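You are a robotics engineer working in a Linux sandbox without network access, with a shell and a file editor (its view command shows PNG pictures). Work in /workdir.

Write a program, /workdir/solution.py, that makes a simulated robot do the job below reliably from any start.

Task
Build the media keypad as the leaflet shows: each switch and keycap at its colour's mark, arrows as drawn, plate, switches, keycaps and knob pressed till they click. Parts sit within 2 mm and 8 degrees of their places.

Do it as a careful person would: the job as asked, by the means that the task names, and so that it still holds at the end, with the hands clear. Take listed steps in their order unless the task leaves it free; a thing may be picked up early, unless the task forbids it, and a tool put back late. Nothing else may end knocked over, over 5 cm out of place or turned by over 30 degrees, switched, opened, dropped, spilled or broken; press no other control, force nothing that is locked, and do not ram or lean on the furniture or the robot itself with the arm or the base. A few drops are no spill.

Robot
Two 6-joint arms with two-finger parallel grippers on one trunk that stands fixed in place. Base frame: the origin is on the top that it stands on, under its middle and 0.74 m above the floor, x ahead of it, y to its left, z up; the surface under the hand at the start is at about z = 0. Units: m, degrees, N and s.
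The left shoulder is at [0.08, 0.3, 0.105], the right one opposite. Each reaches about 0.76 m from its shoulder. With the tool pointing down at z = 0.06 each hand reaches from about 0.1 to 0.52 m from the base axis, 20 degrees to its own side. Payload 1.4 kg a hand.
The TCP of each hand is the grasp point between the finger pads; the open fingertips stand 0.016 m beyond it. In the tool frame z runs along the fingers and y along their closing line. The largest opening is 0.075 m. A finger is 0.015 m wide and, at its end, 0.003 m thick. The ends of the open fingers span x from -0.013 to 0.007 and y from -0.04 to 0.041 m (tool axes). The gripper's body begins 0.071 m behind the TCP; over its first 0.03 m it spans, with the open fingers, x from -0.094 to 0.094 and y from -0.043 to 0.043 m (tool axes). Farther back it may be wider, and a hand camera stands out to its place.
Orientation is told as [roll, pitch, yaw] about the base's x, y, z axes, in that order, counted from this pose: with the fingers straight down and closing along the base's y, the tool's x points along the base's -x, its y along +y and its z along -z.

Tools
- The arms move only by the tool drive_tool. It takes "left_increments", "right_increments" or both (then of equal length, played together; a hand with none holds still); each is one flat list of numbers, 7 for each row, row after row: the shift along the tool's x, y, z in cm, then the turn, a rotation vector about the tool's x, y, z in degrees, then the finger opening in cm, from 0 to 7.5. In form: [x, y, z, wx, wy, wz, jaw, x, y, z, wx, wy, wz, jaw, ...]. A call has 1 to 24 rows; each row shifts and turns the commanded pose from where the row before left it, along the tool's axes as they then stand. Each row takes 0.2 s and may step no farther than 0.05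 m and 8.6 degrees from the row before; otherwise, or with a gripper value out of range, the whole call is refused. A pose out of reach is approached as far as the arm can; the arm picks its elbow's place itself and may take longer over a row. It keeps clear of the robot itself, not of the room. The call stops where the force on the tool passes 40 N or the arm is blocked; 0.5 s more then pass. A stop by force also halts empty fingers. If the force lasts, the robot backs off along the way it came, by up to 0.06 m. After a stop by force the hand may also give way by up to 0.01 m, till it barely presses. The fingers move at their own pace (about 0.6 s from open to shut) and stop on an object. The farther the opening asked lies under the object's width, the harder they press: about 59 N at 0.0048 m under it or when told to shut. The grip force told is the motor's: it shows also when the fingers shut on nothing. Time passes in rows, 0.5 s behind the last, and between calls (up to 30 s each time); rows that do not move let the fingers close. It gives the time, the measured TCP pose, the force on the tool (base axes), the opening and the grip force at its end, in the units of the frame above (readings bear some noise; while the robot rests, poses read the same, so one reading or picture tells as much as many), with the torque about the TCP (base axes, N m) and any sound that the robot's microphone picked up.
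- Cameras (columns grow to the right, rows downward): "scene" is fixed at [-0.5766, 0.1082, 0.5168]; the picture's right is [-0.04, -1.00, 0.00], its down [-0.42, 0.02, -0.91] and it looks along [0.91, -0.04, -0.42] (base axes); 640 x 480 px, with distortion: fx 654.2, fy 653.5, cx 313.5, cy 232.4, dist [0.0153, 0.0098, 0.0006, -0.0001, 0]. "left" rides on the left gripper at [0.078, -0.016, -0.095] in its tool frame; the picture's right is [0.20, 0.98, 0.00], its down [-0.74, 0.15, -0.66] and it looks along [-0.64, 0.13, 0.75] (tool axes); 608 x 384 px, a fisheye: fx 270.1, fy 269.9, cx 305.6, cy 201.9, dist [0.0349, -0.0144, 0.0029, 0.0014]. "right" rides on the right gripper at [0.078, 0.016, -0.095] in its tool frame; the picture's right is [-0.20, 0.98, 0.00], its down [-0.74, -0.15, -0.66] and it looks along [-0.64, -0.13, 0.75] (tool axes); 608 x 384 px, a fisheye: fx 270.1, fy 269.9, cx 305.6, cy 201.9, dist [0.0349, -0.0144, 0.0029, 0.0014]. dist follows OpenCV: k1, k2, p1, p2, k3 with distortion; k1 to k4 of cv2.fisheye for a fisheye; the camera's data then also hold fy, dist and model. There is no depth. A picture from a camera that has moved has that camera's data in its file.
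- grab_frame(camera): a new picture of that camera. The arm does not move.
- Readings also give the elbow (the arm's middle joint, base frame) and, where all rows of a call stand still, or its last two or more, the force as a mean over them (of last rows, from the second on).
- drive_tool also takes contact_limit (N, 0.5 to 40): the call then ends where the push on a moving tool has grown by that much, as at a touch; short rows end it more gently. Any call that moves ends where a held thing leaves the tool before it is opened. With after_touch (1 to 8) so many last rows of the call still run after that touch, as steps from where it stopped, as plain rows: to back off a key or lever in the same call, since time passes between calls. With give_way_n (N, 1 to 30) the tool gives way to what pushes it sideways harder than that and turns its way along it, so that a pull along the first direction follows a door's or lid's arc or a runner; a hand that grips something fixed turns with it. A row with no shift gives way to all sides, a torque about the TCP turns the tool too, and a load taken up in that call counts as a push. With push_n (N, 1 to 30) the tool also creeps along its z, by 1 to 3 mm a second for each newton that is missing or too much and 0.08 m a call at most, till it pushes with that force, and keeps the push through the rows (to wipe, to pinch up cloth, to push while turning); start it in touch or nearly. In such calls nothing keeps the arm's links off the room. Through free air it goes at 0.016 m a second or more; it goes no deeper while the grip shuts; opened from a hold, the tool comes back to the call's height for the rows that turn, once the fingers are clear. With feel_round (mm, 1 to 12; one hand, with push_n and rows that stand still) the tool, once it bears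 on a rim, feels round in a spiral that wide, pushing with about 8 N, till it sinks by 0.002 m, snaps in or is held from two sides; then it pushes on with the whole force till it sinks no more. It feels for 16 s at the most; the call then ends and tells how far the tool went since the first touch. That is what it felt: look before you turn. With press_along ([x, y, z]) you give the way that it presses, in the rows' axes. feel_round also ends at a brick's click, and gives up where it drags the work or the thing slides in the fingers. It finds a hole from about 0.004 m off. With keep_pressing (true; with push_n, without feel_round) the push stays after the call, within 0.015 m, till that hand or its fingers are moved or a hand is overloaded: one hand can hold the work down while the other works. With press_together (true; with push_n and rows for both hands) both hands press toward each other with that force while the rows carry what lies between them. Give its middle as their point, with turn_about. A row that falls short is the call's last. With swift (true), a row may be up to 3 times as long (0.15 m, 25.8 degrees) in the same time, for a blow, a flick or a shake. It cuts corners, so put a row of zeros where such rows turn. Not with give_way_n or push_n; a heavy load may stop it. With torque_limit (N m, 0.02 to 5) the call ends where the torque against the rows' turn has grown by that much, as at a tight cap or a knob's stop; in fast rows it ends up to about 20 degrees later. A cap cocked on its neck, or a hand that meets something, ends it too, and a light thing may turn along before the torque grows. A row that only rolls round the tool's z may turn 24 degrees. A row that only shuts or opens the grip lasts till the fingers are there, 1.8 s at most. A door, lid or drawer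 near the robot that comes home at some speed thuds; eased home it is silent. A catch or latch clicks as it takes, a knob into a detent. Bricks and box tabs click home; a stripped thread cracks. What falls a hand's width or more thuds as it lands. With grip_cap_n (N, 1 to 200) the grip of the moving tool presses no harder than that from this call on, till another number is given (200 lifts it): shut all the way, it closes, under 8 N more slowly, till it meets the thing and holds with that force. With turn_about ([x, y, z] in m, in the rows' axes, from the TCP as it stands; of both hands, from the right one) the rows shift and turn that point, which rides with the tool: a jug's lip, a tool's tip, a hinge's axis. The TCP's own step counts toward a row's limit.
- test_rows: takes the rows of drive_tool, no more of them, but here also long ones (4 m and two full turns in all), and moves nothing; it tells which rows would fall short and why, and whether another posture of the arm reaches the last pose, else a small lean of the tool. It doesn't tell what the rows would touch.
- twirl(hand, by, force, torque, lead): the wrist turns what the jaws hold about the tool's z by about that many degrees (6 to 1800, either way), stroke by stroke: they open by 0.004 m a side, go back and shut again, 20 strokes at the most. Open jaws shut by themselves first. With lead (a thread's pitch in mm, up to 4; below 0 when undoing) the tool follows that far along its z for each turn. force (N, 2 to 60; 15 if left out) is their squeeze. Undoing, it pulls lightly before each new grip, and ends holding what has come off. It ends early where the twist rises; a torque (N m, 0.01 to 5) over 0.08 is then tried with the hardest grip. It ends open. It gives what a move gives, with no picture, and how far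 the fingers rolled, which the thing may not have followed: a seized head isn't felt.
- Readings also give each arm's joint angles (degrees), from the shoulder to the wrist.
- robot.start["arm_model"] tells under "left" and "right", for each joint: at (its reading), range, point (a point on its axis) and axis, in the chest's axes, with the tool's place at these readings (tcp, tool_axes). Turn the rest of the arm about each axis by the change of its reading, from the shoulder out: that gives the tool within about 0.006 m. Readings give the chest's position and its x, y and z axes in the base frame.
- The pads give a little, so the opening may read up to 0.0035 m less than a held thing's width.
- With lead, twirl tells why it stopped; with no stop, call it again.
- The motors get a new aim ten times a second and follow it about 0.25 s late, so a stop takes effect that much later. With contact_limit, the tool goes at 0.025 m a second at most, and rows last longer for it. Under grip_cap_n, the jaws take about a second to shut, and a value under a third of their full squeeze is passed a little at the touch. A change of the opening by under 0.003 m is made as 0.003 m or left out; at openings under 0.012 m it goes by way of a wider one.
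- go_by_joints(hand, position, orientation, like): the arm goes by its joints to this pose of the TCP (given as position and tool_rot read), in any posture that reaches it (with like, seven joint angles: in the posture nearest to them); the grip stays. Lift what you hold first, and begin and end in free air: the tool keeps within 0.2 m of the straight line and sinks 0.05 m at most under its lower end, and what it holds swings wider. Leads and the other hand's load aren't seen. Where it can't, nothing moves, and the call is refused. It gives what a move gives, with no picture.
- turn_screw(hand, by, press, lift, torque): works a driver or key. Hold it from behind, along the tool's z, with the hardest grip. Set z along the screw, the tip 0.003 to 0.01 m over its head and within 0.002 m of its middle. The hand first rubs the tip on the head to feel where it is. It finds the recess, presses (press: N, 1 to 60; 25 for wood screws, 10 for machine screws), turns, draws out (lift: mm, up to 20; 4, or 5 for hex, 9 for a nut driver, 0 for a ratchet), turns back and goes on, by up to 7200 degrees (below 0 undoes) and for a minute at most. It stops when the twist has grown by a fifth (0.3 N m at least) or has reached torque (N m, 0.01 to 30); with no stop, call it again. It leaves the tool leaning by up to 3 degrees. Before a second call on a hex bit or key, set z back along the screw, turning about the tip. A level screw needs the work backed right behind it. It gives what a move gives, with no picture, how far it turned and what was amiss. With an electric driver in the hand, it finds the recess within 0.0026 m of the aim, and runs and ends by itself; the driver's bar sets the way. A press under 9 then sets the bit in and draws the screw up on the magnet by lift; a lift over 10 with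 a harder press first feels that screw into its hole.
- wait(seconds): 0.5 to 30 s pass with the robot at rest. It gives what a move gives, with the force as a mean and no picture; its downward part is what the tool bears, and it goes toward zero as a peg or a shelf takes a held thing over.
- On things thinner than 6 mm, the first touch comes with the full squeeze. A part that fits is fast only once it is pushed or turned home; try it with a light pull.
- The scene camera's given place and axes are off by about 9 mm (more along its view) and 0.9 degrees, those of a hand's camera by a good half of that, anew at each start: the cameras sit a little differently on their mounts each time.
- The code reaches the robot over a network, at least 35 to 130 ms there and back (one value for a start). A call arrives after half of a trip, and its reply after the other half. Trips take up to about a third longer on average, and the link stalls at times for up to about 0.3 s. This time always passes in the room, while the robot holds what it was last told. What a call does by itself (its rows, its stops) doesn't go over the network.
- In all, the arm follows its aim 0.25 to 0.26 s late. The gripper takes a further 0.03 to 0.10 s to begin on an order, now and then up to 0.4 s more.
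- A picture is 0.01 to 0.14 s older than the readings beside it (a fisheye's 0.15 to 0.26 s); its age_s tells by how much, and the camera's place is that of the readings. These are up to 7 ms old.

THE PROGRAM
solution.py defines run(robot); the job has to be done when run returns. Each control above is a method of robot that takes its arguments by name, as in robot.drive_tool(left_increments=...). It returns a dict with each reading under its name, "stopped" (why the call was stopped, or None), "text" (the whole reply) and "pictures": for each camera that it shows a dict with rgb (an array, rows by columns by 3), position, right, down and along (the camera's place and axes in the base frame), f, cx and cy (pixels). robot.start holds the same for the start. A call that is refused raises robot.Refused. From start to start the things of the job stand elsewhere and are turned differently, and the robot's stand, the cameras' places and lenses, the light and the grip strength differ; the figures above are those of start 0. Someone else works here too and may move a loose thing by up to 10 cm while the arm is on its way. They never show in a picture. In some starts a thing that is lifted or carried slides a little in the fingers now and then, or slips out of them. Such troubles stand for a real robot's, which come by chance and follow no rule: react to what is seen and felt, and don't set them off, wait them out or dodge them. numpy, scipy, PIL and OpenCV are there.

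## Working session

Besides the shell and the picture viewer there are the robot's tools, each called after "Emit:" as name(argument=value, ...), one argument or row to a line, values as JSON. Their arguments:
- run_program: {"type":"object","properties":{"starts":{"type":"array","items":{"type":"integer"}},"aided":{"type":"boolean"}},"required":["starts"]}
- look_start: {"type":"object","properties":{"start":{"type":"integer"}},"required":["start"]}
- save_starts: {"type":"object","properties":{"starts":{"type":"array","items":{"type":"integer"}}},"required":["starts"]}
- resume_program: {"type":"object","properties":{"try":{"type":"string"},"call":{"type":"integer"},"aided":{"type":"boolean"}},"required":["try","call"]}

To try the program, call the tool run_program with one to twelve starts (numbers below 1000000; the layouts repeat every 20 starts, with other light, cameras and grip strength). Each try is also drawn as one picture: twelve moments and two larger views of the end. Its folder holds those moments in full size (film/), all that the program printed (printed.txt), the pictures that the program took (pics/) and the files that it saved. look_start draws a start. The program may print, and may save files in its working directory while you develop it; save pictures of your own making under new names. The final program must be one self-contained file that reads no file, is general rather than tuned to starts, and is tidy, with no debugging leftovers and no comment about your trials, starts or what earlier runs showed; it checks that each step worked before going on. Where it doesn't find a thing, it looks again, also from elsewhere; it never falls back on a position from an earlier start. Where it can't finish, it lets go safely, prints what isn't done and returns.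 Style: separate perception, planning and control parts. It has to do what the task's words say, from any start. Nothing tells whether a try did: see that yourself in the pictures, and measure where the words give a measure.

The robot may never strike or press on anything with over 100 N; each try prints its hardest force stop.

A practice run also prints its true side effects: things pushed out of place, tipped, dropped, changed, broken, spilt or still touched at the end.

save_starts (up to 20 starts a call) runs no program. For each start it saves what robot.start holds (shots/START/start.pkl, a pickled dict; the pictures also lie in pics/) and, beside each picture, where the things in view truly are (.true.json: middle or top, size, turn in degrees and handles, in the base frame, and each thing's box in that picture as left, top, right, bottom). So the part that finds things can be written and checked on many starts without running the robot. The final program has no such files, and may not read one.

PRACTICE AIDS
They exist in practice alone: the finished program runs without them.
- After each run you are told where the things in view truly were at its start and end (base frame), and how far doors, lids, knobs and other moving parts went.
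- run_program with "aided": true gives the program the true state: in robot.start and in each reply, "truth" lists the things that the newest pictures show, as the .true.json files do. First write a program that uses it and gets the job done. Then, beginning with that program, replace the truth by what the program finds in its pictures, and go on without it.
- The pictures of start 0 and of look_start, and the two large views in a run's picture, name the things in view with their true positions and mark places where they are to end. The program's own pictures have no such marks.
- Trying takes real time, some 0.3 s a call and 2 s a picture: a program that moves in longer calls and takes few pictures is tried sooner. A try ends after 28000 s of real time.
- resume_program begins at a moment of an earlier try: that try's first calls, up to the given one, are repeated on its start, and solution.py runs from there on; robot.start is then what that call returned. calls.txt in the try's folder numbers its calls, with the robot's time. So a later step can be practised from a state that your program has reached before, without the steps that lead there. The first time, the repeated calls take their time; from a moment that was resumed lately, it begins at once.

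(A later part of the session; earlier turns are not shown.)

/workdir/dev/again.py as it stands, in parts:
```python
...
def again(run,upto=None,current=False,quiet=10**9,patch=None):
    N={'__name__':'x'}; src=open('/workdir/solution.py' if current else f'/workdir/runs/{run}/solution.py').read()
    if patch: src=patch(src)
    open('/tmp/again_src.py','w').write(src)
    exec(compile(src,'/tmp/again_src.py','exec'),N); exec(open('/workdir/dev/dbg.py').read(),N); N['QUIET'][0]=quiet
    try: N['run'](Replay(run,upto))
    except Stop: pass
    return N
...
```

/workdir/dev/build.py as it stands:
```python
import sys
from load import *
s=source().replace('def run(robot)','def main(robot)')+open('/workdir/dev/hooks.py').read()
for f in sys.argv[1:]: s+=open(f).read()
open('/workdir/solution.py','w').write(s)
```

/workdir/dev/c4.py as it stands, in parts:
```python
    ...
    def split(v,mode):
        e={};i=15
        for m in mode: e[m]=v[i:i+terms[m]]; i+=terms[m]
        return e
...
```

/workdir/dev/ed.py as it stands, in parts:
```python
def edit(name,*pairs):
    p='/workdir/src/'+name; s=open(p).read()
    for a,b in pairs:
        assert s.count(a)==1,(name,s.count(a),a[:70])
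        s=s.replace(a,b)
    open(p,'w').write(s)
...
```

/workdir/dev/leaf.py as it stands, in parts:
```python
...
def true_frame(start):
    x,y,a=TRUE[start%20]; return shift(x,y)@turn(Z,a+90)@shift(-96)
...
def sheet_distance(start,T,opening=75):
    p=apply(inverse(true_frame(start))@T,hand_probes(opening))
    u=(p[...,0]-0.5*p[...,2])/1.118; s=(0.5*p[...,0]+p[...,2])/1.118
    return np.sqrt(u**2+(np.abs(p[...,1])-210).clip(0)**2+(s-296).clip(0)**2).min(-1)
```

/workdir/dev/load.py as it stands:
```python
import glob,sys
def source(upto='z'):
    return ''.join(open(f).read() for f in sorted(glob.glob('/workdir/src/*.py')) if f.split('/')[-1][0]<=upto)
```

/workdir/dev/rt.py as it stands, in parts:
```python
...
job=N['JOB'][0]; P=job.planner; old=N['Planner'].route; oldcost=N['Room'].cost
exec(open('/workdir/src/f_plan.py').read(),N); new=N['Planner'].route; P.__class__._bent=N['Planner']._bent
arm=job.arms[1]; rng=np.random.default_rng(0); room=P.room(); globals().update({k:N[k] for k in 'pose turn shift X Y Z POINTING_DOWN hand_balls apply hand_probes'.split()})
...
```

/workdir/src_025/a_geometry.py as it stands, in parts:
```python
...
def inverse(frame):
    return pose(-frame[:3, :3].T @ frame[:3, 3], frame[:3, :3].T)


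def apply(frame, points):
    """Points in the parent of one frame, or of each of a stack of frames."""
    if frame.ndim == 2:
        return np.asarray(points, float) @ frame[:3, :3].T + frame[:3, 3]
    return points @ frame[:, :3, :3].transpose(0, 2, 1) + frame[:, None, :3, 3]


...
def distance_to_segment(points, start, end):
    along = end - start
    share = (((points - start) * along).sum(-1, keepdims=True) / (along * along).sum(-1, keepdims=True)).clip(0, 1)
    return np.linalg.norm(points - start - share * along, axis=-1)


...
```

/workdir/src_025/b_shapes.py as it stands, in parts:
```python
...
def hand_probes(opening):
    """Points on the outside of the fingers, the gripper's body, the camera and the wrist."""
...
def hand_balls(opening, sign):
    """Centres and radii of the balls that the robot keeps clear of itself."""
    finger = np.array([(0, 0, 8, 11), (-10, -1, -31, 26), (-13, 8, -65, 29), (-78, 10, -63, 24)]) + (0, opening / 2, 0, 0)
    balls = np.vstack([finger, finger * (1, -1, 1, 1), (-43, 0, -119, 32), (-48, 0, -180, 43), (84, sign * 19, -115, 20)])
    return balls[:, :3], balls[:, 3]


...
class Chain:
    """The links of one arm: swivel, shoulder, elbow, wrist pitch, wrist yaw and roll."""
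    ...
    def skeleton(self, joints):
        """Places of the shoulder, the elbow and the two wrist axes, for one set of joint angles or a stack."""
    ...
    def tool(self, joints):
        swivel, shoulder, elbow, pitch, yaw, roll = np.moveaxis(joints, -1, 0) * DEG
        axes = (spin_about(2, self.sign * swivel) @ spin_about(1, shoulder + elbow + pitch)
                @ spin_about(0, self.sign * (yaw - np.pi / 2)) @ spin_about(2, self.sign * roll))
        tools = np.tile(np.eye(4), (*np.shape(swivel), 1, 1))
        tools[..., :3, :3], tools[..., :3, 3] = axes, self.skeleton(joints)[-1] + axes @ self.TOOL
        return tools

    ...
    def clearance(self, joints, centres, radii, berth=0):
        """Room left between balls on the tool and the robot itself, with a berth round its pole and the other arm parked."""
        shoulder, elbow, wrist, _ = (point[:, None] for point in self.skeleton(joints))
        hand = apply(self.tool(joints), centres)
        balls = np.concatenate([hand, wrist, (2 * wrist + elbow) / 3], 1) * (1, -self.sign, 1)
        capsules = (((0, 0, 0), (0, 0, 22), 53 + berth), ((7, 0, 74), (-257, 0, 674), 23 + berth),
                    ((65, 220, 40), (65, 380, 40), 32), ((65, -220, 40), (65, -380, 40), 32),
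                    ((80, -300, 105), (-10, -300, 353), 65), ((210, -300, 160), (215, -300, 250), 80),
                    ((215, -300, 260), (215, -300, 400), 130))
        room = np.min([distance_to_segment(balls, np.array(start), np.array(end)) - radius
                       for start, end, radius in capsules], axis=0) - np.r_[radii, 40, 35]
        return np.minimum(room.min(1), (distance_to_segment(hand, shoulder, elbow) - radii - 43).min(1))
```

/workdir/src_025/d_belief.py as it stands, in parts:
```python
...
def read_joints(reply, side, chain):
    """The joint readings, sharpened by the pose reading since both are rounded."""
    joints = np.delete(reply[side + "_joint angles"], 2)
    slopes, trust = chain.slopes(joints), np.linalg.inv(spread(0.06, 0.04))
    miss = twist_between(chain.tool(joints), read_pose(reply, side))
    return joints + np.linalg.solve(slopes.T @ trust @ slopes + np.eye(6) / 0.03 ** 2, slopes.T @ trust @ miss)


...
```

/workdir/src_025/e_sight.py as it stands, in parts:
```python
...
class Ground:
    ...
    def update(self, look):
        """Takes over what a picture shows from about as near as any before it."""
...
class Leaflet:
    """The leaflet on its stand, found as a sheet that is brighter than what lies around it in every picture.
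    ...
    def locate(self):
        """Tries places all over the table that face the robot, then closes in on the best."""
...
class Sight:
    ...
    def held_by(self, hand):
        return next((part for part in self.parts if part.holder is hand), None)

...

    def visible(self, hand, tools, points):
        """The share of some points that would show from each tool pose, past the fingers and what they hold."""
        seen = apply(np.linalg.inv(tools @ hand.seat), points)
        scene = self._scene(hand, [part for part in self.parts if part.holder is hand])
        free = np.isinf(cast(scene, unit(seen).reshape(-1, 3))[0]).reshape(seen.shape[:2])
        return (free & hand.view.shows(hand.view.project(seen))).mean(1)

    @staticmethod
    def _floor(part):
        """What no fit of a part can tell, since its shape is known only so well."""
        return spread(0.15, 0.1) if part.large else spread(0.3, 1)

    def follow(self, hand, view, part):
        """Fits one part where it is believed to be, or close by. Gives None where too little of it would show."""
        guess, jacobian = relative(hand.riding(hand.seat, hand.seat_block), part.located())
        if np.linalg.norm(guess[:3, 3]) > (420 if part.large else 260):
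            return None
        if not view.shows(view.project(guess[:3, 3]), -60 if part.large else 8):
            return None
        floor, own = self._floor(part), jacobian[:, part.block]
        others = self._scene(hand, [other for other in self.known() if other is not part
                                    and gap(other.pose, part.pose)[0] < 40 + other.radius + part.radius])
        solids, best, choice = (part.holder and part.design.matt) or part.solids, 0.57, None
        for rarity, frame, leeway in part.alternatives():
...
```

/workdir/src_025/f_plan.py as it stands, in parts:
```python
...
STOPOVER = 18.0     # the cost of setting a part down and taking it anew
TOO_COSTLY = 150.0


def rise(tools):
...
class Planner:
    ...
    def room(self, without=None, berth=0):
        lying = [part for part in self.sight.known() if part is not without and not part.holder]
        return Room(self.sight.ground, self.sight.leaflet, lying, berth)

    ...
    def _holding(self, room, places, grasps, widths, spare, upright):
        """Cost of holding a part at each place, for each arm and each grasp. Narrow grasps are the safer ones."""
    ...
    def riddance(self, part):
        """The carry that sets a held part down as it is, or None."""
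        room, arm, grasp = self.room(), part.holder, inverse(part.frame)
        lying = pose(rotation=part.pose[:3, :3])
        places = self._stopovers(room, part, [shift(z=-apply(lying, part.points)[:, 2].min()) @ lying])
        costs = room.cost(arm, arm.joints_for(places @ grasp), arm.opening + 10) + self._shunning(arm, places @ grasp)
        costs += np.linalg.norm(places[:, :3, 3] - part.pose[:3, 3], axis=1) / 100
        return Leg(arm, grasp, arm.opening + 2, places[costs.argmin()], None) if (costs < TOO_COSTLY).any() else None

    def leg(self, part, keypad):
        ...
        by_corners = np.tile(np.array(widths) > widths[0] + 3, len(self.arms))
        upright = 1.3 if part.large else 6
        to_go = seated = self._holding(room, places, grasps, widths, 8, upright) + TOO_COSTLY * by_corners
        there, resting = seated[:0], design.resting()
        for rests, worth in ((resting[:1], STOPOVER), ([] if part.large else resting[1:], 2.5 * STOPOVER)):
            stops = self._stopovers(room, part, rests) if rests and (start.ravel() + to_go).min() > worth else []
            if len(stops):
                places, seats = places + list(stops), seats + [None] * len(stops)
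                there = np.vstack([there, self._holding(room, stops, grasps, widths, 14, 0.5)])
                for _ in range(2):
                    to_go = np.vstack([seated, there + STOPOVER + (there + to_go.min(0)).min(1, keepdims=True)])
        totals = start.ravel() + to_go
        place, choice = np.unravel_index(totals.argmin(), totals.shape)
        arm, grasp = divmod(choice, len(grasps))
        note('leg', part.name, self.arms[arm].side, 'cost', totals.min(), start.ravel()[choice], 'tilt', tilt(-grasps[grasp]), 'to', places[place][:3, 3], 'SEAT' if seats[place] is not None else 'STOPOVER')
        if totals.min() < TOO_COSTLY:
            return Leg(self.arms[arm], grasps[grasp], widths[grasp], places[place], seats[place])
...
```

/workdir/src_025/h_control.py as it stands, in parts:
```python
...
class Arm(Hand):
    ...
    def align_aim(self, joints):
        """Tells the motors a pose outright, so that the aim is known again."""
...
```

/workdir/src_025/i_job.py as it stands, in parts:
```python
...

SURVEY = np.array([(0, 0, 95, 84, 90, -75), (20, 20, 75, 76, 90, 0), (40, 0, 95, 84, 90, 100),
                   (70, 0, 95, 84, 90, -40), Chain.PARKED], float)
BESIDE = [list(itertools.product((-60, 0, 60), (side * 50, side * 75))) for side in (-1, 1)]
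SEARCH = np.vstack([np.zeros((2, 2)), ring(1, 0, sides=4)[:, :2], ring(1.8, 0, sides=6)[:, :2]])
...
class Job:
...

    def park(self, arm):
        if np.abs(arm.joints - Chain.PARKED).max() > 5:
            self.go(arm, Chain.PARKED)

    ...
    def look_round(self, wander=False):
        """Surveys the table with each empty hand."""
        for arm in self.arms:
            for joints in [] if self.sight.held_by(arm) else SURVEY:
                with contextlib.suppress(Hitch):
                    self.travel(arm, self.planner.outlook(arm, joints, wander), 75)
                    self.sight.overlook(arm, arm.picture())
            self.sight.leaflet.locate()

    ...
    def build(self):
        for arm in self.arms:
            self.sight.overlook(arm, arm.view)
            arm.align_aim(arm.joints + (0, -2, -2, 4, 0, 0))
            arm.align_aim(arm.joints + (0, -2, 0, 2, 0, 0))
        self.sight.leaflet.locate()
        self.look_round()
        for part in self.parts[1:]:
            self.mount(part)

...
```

```bash
cd /workdir/dev; cat > t_a.py <<'E'
from leaf import *
np.set_printoptions(precision=0,suppress=True,linewidth=200)
for st in range(20):
    txt=''
    for s in ('left','right'):
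        ch=Chain(s); txt+=' | '
        for q in SURVEY[:4]:
            back=q+min(q[1]+20,30)*np.array([0,-1,0.9,0.1,0,0])
            txt+=' %3.0f/%3.0f'%tuple(sheet_distance(st,ch.tool(np.array([q,back]))))
    print('%2d'%st,txt)
# forearm
def fore(q,s='left'):
    ch=Chain(s); sh,el,wr,_=ch.skeleton(np.array(q,float)); b=np.linspace(el,wr,7)*(1,-ch.sign,1)
    return distance_to_segment(b,np.array((7,0,74)),np.array((-257,0,674)))-23
for q in ([103.8,47.5,56.3,85,116,0],[104.4,47.1,51.5,86,116,0],[104.8,46.4,47.6,86,118,0],[99,44,58,84,119,0],[96,24,32,80,90,0]): print(q,fore(q))
E
python t_a.py; grep -n "leant" -B3 ../runs/020_start72/notes.txt | cut -c1-200
```

```text
 0  |  359/407 212/329 240/318 287/360 |   65/149   1/ 92 115/171 205/225
 1  |  337/396 200/328 256/335 310/378 |   29/112   0/ 79 140/156 203/203
 2  |  310/372 177/307 240/319 296/362 |   94/175   2/121 135/192 223/237
 3  |  342/400 203/329 254/333 307/376 |   76/159   0/107 136/183 220/232
 4  |  213/292 145/271 285/343 359/381 |  348/408 206/340 300/373 368/415
 5  |  285/352 166/301 285/347 353/383 |  205/284 134/260 274/332 348/370
 6  |  329/385 188/312 234/313 286/356 |   28/109   4/ 58 111/138 180/188
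 7  |  190/269 132/254 275/328 352/369 |  427/474 271/393 329/410 390/453
 8  |  221/288 103/239 228/292 301/326 |  185/261  99/228 236/298 305/333
 9  |  318/376 180/307 233/312 287/356 |    0/ 70   2/ 52 115/125 176/164
10  |  188/264  87/220 209/276 276/314 |  127/202  27/156 171/224 252/263
11  |  355/415 218/346 274/353 329/396 |  132/214  25/160 173/233 262/280
12  |  264/322 125/251 176/255 229/298 |   55/108   0/ 50  57/117 146/163
13  |  357/412 215/338 258/337 312/380 |  138/220  23/163 167/236 257/285
14  |  102/181  50/168 194/243 274/285 |  259/319 125/260 231/299 298/337
15  |   63/145   1/ 87 108/165 198/218 |  348/397 201/319 232/310 279/353
16  |  345/388 195/306 210/286 255/329 |   65/137   3/ 78  87/154 182/206
17  |  183/262 102/232 239/301 307/336 |  302/358 152/285 243/318 310/361
18  |  205/283 131/259 270/330 341/366 |  375/428 223/351 298/378 363/421
19  |   60/105   0/ 44  46/115 140/164 |  313/357 163/276 181/257 224/295
[103.8, 47.5, 56.3, 85, 116, 0] [103.  69.  45.  43.  64.  96. 133.]
[104.4, 47.1, 51.5, 86, 116, 0] [103.  70.  47.  44.  64.  95. 131.]
[104.8, 46.4, 47.6, 86, 118, 0] [105.  73.  50.  46.  63.  93. 128.]
[99, 44, 58, 84, 119, 0] [124.  95.  76.  72.  86. 112. 145.]
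[96, 24, 32, 80, 90, 0] [204. 190. 180. 174. 172. 175. 182.]
948-[1170 1304]    fit keypad case len 1718 sup 0.94 like 0.00 m 13.6 r0.13
949-[1179 1316] TRY volume knob [-0.7 -1.2] True [ 2.1  1.2  4.8  5.9 -0.2  0.4] F [-1.7  1.8  0.8]
950-[1180 1317]   press 6.0 [-0.1  2.   4.2] 0
951:[1181 1318] TEXT None the left forearm leant on something, up to 4 N
```

```bash
cd /workdir/dev; cat > t_b.py <<'E'
import sys,glob,pickle,time
from again import again
import numpy as np
out={}
for run in sorted(glob.glob('/workdir/runs/02[3-5]_*'))[int(sys.argv[1])::2]:
    run=run.split('/')[-1]
    N=again(run,54)
    lf=N['JOB'][0].sight.leaflet
    out[run]=[(type(v).__name__,{k:getattr(v,k) for k in vars(v)},lv,cam()) for v,lv,cam in lf.pictures[:13]]
    print(run,len(lf.pictures),flush=True)
pickle.dump(out,open(f'/tmp/leafpics{sys.argv[1]}.pkl','wb'))
E
sed -n 1,60p ../src/c_view.py; (python t_b.py 0 > /tmp/b0.txt 2>&1 &  python t_b.py 1 > /tmp/b1.txt 2>&1; wait); cat /tmp/b0.txt /tmp/b1.txt | grep -v "^Trying\|Not fin" | tr '\n' ' ' | cut -c1-1500
```

```text
# ======================================================================================
# Perception: pictures and the fitting of shapes to them
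# ======================================================================================

HUES = {"red": (1.0, 0.16, 0.14), "yellow": (1.0, 0.72, 0.05), "green": (0.2, 1.0, 0.35),
        "blue": (0.15, 0.42, 1.0), "purple": (0.6, 0.22, 1.0), "board": (0.2, 1.0, 0.45),
        "brass": (1.0, 0.7, 0.1)}
CHROMA = {tone: unit(np.array(rgb) - np.mean(rgb)) for tone, rgb in HUES.items()}
TONES = [*HUES, "white", "black", "steel", "finger", None]
NOTHING = TONES.index(None)


def contrast(inner, outer):
    """Weights on red, green and blue that give more on the inner tone than on the outer one."""
    grey = np.full(3, 0.58)
    if inner in CHROMA or outer in CHROMA:
        weights = CHROMA.get(inner, 0) - CHROMA.get(outer, 0)
        return unit(weights + 0.7 * grey * ((inner == "white") - (outer == "white")))
    rank = {"black": 0, "finger": 1, None: 2, "steel": 2, "white": 3}
    return grey * np.sign(rank[inner] - rank[outer])


CONTRAST = np.array([[contrast(inner, outer) for outer in TONES] for inner in TONES])


class View:
    """A picture of a hand's fisheye camera, down to the row where the gripper's body begins."""

    def __init__(self, picture):
        self.rgb = picture["rgb"].astype(np.float32)
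        self.focal = np.array([picture["f"], picture["fy"]])
        self.centre = np.array([picture["cx"], picture["cy"]])
        self.lens = np.r_[np.array(picture["dist"])[::-1], 1.0]
        self.size = np.array([self.rgb.shape[1], self.centre[1] + 0.38 * self.focal[1]])

    def project(self, points):
        radius = np.hypot(points[..., 0], points[..., 1]) + 1e-12
        angle = np.arctan2(radius, points[..., 2])
        scale = angle * np.polyval(self.lens, angle ** 2) / radius
        return points[..., :2] * scale[..., None] * self.focal + self.centre

    def rays(self, pixels):
        flat = (np.asarray(pixels, float) - self.centre) / self.focal
        bent = np.linalg.norm(flat, axis=-1, keepdims=True) + 1e-12
        angle = bent
        for _ in range(6):
            angle = bent / np.polyval(self.lens, angle ** 2)
        return np.concatenate([flat * np.sin(angle) / bent, np.cos(angle)], -1)

    def shows(self, pixels, margin=4):
        within = np.linalg.norm((pixels - self.centre) / self.focal, axis=-1) < 1.08
        return within & ((pixels > margin) & (pixels < self.size - 1 - margin)).all(-1)

    def sample(self, pixels, image=None):
        pixels = pixels.astype(np.float32)
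        image = self.rgb if image is None else image
        return cv2.remap(image, pixels[..., 0], pixels[..., 1], cv2.INTER_CUBIC)


class SceneView(View):
cpu 14 calls 55 023_start105 13 cpu 14 calls 55 023_start81 13 cpu 11 calls 55 023_start87 13 cpu 13 calls 55 023_start90 13 cpu 10 calls 55 023_start93 13 cpu 11 calls 55 023_start98 13 cpu 11 calls 55 024_start100 13 cpu 10 calls 55 024_start102 13 cpu 10 calls 55 024_start109 13 cpu 10 calls 55 024_start116 13 cpu 11 calls 55 024_start119 13 cpu 10 calls 55 024_start89 13 cpu 10 calls 55 025_start103 13 cpu 11 calls 55 025_start122 13 cpu 11 calls 55 025_start127 13 cpu 12 calls 55 023_start80 13 cpu 12 calls 55 023_start82 13 cpu 10 calls 55 023_start89 13 cpu 11 calls 55 023_start91 13 cpu 10 calls 55 023_start96 13 cpu 12 calls 55 023_start99 13 cpu 14 calls 55 024_start101 13 cpu 9 calls 55 024_start103 13 cpu 12 calls 55 024_start113 13 cpu 13 calls 55 024_start117 13 cpu 11 calls 55 024_start125 13 cpu 9 calls 55 024_start96 13 cpu 12 calls 55 025_start120 13 cpu 12 calls 55 025_start126 13 cpu 14 calls 55 025_start128 13 cpu 11 calls 55 025_start131 13 cpu 19 calls 55 025_start134 13 cpu 13 calls 55 025_start139 13 
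```

```bash
cd /workdir/dev; tail -3 /tmp/b0.txt /tmp/b1.txt | cut -c1-200; ls -la /tmp/leafpics*; sed -n 60,75p ../src/c_view.py
```

```text
-rw-r--r-- 1 agent agent 727591952 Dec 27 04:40 /tmp/leafpics1.pkl
class SceneView(View):
    """A picture of the fixed camera, whose lens bends too little to matter here."""

    def __init__(self, picture):
        super().__init__(picture)
        self.size = np.array(self.rgb.shape[1::-1])

    def project(self, points):
        return points[..., :2] / points[..., 2:].clip(1) * self.focal + self.centre


def camera_pose(picture):
    axes = Rotation.from_matrix(np.array([picture[key] for key in ("right", "down", "along")]).T)
    return pose(np.array(picture["position"]) * 1000, axes.as_matrix())

tail: option used in invalid context -- 3
```

```bash
cd /workdir/dev; rm /tmp/leafpics*; mkdir -p /tmp/lp; cat > t_b.py <<'E'
import sys,pickle
from again import again
import numpy as np
run=sys.argv[1]
N=again(run,54)
lf=N['JOB'][0].sight.leaflet
pickle.dump([(type(v).__name__,{k:(np.uint8(v.rgb) if k=='rgb' else np.array(getattr(v,k))) for k in vars(v)},np.float32(lv),cam()) for v,lv,cam in lf.pictures[:13]],open(f'/tmp/lp/{run}.pkl','wb'))
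E
ls ../runs | grep "^02[2-5]_" | OMP_NUM_THREADS=1 timeout 570 xargs -P2 -n1 python t_b.py > /dev/null 2>/tmp/err.txt; ls /tmp/lp | wc -l; head -5 /tmp/err.txt
```

```text
48
```

```bash
cd /workdir/dev; cat > t_c.py <<'E'
from leaf import *
import time
def load(run):
    out=[]
    for kind,v,lv,cam in pickle.load(open(f'/tmp/lp/{run}.pkl','rb')):
        view=N[kind].__new__(N[kind]); view.__dict__.update(v); view.rgb=np.float32(view.rgb); out.append((view,lv,(lambda cam=cam:cam)))
    return out
def err(lf,st):
    F=inverse(true_frame(st))@lf.frame; ends=np.array([(0,210,0),(0,-210,0)]); d=apply(F,ends)-ends
    return np.abs(d[:,0]).max(),d[0,1]
N['note_leaflet']=lambda *a:None
if __name__=='__main__':
  for f in sorted(glob.glob('/tmp/lp/*'),key=lambda r:int(r.split('start')[1][:-4])%20)[int(sys.argv[1])::2]:
    run=f.split('/')[-1][:-4]; st=int(run.split('start')[1]); P=load(run); txt=''
    # 0 scene, 1,2 start, 3..7 left, 8..12 right
    for sub in ([0,1,2],[0,1,2,7,12],[0,1,2,5,6,10,11],[0,1,2,5,6,7,10,11,12],range(13)):
        lf=Leaflet(); lf.pictures=[P[i] for i in sub]; lf.locate(); txt+='  %4.0f %4.0f'%err(lf,st)
    print('%2d'%(st%20),run.ljust(13),txt,flush=True)
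E
(OMP_NUM_THREADS=1 python t_c.py 0 > /tmp/c0.txt & OMP_NUM_THREADS=1 python t_c.py 1 > /tmp/c1.txt; wait); sort -n /tmp/c0.txt /tmp/c1.txt
```

```text
 0 023_start80       19   57    23   56    15    0    22   -1    20   -1
 0 024_start100       2  -15     1  -11     3  -14     5  -15     4  -14
 0 025_start120      10   11    12   15     4   11     6   10     2    8
 1 023_start81       10   -4    12   20    13    1    10    7    11    6
 1 024_start101      19   76    22   75    11    3    14   29    12   -8
 2 022_start62       17  -14     8  -24    14   -9    12   -4    15   -6
 2 023_start82       22   28    13   21    11   10    14   10    17    6
 2 024_start102      20   28    19   27     9   12     4    4     5    3
 2 025_start122      16   23    10   22    17    5    17    5    14    2
 3 022_start63        7   -3     3   -4    10   -0     2   -3     4   -8
 3 024_start103      24  -10    19  -12    12  -11    12  -11    15  -15
 3 025_start103      23  -11    13    5     4   -7     3   -5     3   -6
 4 022_start64       12  -13    12  -11     8    3     9   -8    11   -5
 5 022_start65       10   -1    12   -5    12   -2    12   -4    11   -2
 5 022_start85       11  -12     9   -6     9   -6    10   -6     8   -6
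 5 023_start105       7    3     0    1    25   27    37   10    16    3
 5 024_start125      12  -16     8  -14    13   -7    11   -7    11   -9
 6 022_start66        4    2    11    6    14    8    16    5     8    4
 6 025_start126      22   11    15    4    16   21    15   22    16   23
 7 022_start67        5 -127    13   -6     6   -0     6    3    10   -1
 7 023_start87        7   43    20   50     9  -12    13   -8     9   -2
 7 025_start127      23 -171    25  -22    48  -10    44   -4    11   -2
 8 022_start48       11    7     9    3     9   -1     8   -1     7   -3
 8 025_start128      12   -4    11   -5    11   -5    11   -5     9   -4
 9 023_start89       16   -2    17    1    16   -3    17   11    19    1
 9 024_start109      15   10    11   25    10    8    15   28    11    8
 9 024_start89       19   -5    17    1    19    3    15    2    20    2
10 023_start90       13   -5    14   -8    11   -6    12   -7    12   -6
10 025_start130      12   -7     9   -3    11   -6    11   -5    11   -6
11 023_start91        8   -5    12    5    11    0    11    1    11    0
11 025_start131      14   21     8    9     7    9    14   10    12    9
12 022_start72       21    6    20    7    18   10    20    7    19    5
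12 025_start132      48   -9    50   -9    25   12    22   15    23   11
13 023_start93        8   -3    10   -3    10   -4    10   -2    10   -5
13 024_start113      18  -27    23  -25    20    5    19    1    18    2
14 022_start74       11    7    14    4    11    0    16   -3    15   -1
14 025_start134       7    1     8    0     9   -8     7   -8    10   -9
15 022_start75        3   -2     3   -2     2   -3     2   -3     5   -2
15 025_start135      10   16     7  -14    10  -20     8  -10     8   -5
16 023_start96       13   23    14   19     9    8     6    7     5    9
16 024_start116     334 -252   337 -239    22    7     3    3     2    5
16 024_start96       10   31    11   23    10   10     7    5     4   -0
17 022_start77       14   -5    15   -5    14   -3    16   -5    15   -3
17 024_start117       6   -5     7   -6    15   -2    13    6    14    5
18 023_start98       10  -19     9  -20    13  -19     7  -19    13   -2
19 023_start99        1    5     2    9     4    6     4   10    24   15
19 024_start119       2  -12    15  -16    36  -21    39  -18    30  -16
19 025_start139     104  107   334  334   224   20   229   19   269  -92
```

```bash
cd /workdir/dev; cat ed.py; cat > t_a.py <<'E'
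from ed import edit
edit('b_shapes.py',
 ("        balls = np.concatenate([hand, wrist, (2 * wrist + elbow) / 3], 1) * (1, -self.sign, 1)\n",
  "        forearm = wrist + np.array([0, 0.33, 0.5, 0.67, 0.83])[:, None] * (elbow - wrist)\n        balls = np.concatenate([hand, forearm], 1) * (1, -self.sign, 1)\n"),
 ("np.r_[radii, 40, 35]","np.r_[radii, 40, 35, 38, 38, 38]"))
edit('f_plan.py',
 ("TOO_COSTLY = 150.0\n","TOO_COSTLY = 150.0\nBERTH = 25.0        # the extra room round the pole where a place is free to choose\n"),
 ("room, arm, grasp = self.room(), part.holder, inverse(part.frame)","room, arm, grasp = self.room(berth=BERTH), part.holder, inverse(part.frame)"),
 ("self._holding(room, stops, grasps, widths, 14, 0.5)","self._holding(self.room(part, BERTH), stops, grasps, widths, 14, 0.5)"))
edit('i_job.py',
 ("""SURVEY = np.array([(0, 0, 95, 84, 90, -75), (20, 20, 75, 76, 90, 0), (40, 0, 95, 84, 90, 100),
                   (70, 0, 95, 84, 90, -40), Chain.PARKED], float)
""","""SURVEY = (np.array([(70, 0, 95, 84, 90, -40), (40, 0, 95, 84, 90, 100), Chain.PARKED]),
          np.array([(20, 20, 75, 76, 90, 0), (0, 0, 95, 84, 90, -75)], float))
"""),
 ('''        """Surveys the table with each empty hand."""
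        for arm in self.arms:
            for joints in [] if self.sight.held_by(arm) else SURVEY:
''','''        """Surveys the table with each empty hand: at first from close to the robot, to learn where the leaflet stands."""
        for postures in SURVEY:
            for arm, joints in itertools.product([arm for arm in self.arms if not self.sight.held_by(arm)], postures):
'''),
 ('''            arm.align_aim(arm.joints + (0, -2, -2, 4, 0, 0))
            arm.align_aim(arm.joints + (0, -2, 0, 2, 0, 0))
''','''            self.draw_in(arm)
'''),
 ('''    def park(self, arm):
''','''    @staticmethod
    def draw_in(arm):
        """Takes a hand straight back from where it starts, which may be close by the leaflet or behind it."""
        for share in (0.05, 0.1):
            arm.align_aim(arm.joints + share * (Chain.PARKED - arm.joints))
        arm.run(np.linspace(arm.joints, Chain.PARKED, 10)[1:])

    def park(self, arm):
'''))
E
python t_a.py; grep -n "align_aim(arm.joints + (" -r ../src_0*/i_job.py | cut -c1-150; cat > t_a.py <<'E'
from leaf import *
np.set_printoptions(precision=0,suppress=True,linewidth=200)
for st in range(20):
    d=pickle.load(open(f'/workdir/shots/{st}/start.pkl','rb')); txt=''
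    for s in ('left','right'):
        ch=Chain(s); q=read_joints(d,s,ch); path=np.linspace(q,Chain.PARKED,30)
        T=ch.tool(path); low=apply(T,hand_probes(75))[...,2].min(1)
        txt+=f' {s[0]} low {low[0]:.0f} {low.min():.0f} clear {ch.clearance(path,*hand_balls(75,ch.sign)).min():.0f} d {sheet_distance(st,T[[0,2,4,6,9]])}'.ljust(60)
    print(st,txt)
E
python t_a.py
```

```text
def edit(name,*pairs):
    p='/workdir/src/'+name; s=open(p).read()
    for a,b in pairs:
        assert s.count(a)==1,(name,s.count(a),a[:70])
        s=s.replace(a,b)
    open(p,'w').write(s)
def between(name,start,end,new):
    p='/workdir/src/'+name; s=open(p).read()
    assert s.count(start)==1,(start,s.count(start)); i=s.index(start); j=s.index(end,i)
    open(p,'w').write(s[:i]+new+s[j:])
../src_016/i_job.py:259:            arm.align_aim(arm.joints + (0, -2, -2, 4, 0, 0))
../src_018/i_job.py:327:            arm.align_aim(arm.joints + (0, -2, -2, 4, 0, 0))
../src_018/i_job.py:328:            arm.align_aim(arm.joints + (0, -2, 0, 2, 0, 0))
../src_019/i_job.py:308:            arm.align_aim(arm.joints + (0, -2, -2, 4, 0, 0))
../src_019/i_job.py:309:            arm.align_aim(arm.joints + (0, -2, 0, 2, 0, 0))
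../src_020/i_job.py:321:            arm.align_aim(arm.joints + (0, -2, -2, 4, 0, 0))
../src_020/i_job.py:322:            arm.align_aim(arm.joints + (0, -2, 0, 2, 0, 0))
../src_022/i_job.py:323:            arm.align_aim(arm.joints + (0, -2, -2, 4, 0, 0))
../src_022/i_job.py:324:            arm.align_aim(arm.joints + (0, -2, 0, 2, 0, 0))
../src_023/i_job.py:326:            arm.align_aim(arm.joints + (0, -2, -2, 4, 0, 0))
../src_023/i_job.py:327:            arm.align_aim(arm.joints + (0, -2, 0, 2, 0, 0))
../src_024/i_job.py:332:            arm.align_aim(arm.joints + (0, -2, -2, 4, 0, 0))
../src_024/i_job.py:333:            arm.align_aim(arm.joints + (0, -2, 0, 2, 0, 0))
../src_025/i_job.py:332:            arm.align_aim(arm.joints + (0, -2, -2, 4, 0, 0))
../src_025/i_job.py:333:            arm.align_aim(arm.joints + (0, -2, 0, 2, 0, 0))
0  l low 105 105 clear 27 d [270. 281. 292. 302. 317.]         r low 109 109 clear 27 d [50. 54. 58. 63. 72.]             
1  l low 105 105 clear 27 d [240. 251. 262. 273. 291.]         r low 111 111 clear 27 d [ 7. 11. 18. 26. 36.]             
2  l low 104 104 clear 27 d [208. 221. 233. 245. 263.]         r low 110 110 clear 27 d [70. 76. 82. 88. 97.]             
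3  l low 94 94 clear 27 d [240. 252. 264. 276. 293.]           r low 110 110 clear 27 d [47. 53. 59. 66. 77.]             
4  l low 99 99 clear 27 d [112. 127. 142. 156. 178.]           r low 105 105 clear 27 d [274. 282. 289. 298. 310.]        
5  l low 99 99 clear 27 d [192. 202. 212. 222. 238.]           r low 105 105 clear 27 d [102. 117. 131. 146. 168.]        
6  l low 98 98 clear 27 d [230. 242. 254. 265. 282.]           r low 112 112 clear 27 d [ 1.  7. 10. 17. 29.]             
7  l low 100 100 clear 27 d [ 90. 105. 120. 134. 156.]         r low 105 105 clear 27 d [372. 377. 383. 389. 398.]        
8  l low 101 101 clear 27 d [133. 141. 149. 159. 174.]         r low 107 107 clear 27 d [ 74.  89. 104. 118. 140.]        
9  l low 127 127 clear 27 d [239. 248. 257. 266. 281.]         r low 165 133 clear 27 d [28. 32. 37. 38. 41.]             
10  l low 100 100 clear 27 d [ 77.  89. 103. 116. 136.]         r low 105 105 clear 27 d [41. 43. 49. 59. 76.]             
11  l low 101 101 clear 27 d [255. 267. 279. 291. 308.]         r low 106 106 clear 27 d [ 8. 19. 33. 46. 67.]             
12  l low 104 104 clear 27 d [166. 177. 189. 201. 218.]         r low 110 110 clear 27 d [70. 69. 68. 67. 66.]             
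13  l low 90 90 clear 27 d [255. 267. 279. 291. 308.]           r low 106 106 clear 27 d [ 4. 18. 33. 48. 70.]             
14  l low 106 106 clear 27 d [ 2. 17. 31. 46. 67.]              r low 105 105 clear 27 d [187. 193. 200. 208. 220.]        
15  l low 112 112 clear 27 d [53. 55. 59. 64. 71.]              r low 105 105 clear 27 d [257. 268. 279. 289. 305.]        
16  l low 104 104 clear 27 d [263. 273. 282. 292. 306.]         r low 110 110 clear 27 d [69. 69. 70. 72. 76.]             
17  l low 114 114 clear 27 d [ 83.  97. 112. 126. 147.]         r low 112 112 clear 27 d [245. 250. 255. 261. 272.]        
18  l low 99 99 clear 27 d [102. 117. 132. 146. 168.]           r low 105 105 clear 27 d [317. 322. 328. 335. 345.]        
19  l low 89 89 clear 27 d [17. 13. 19. 29. 35.]                r low 105 105 clear 27 d [228. 238. 248. 258. 272.]        
```

```bash
cd /workdir/dev; python build.py
```

```text
(no output)
```

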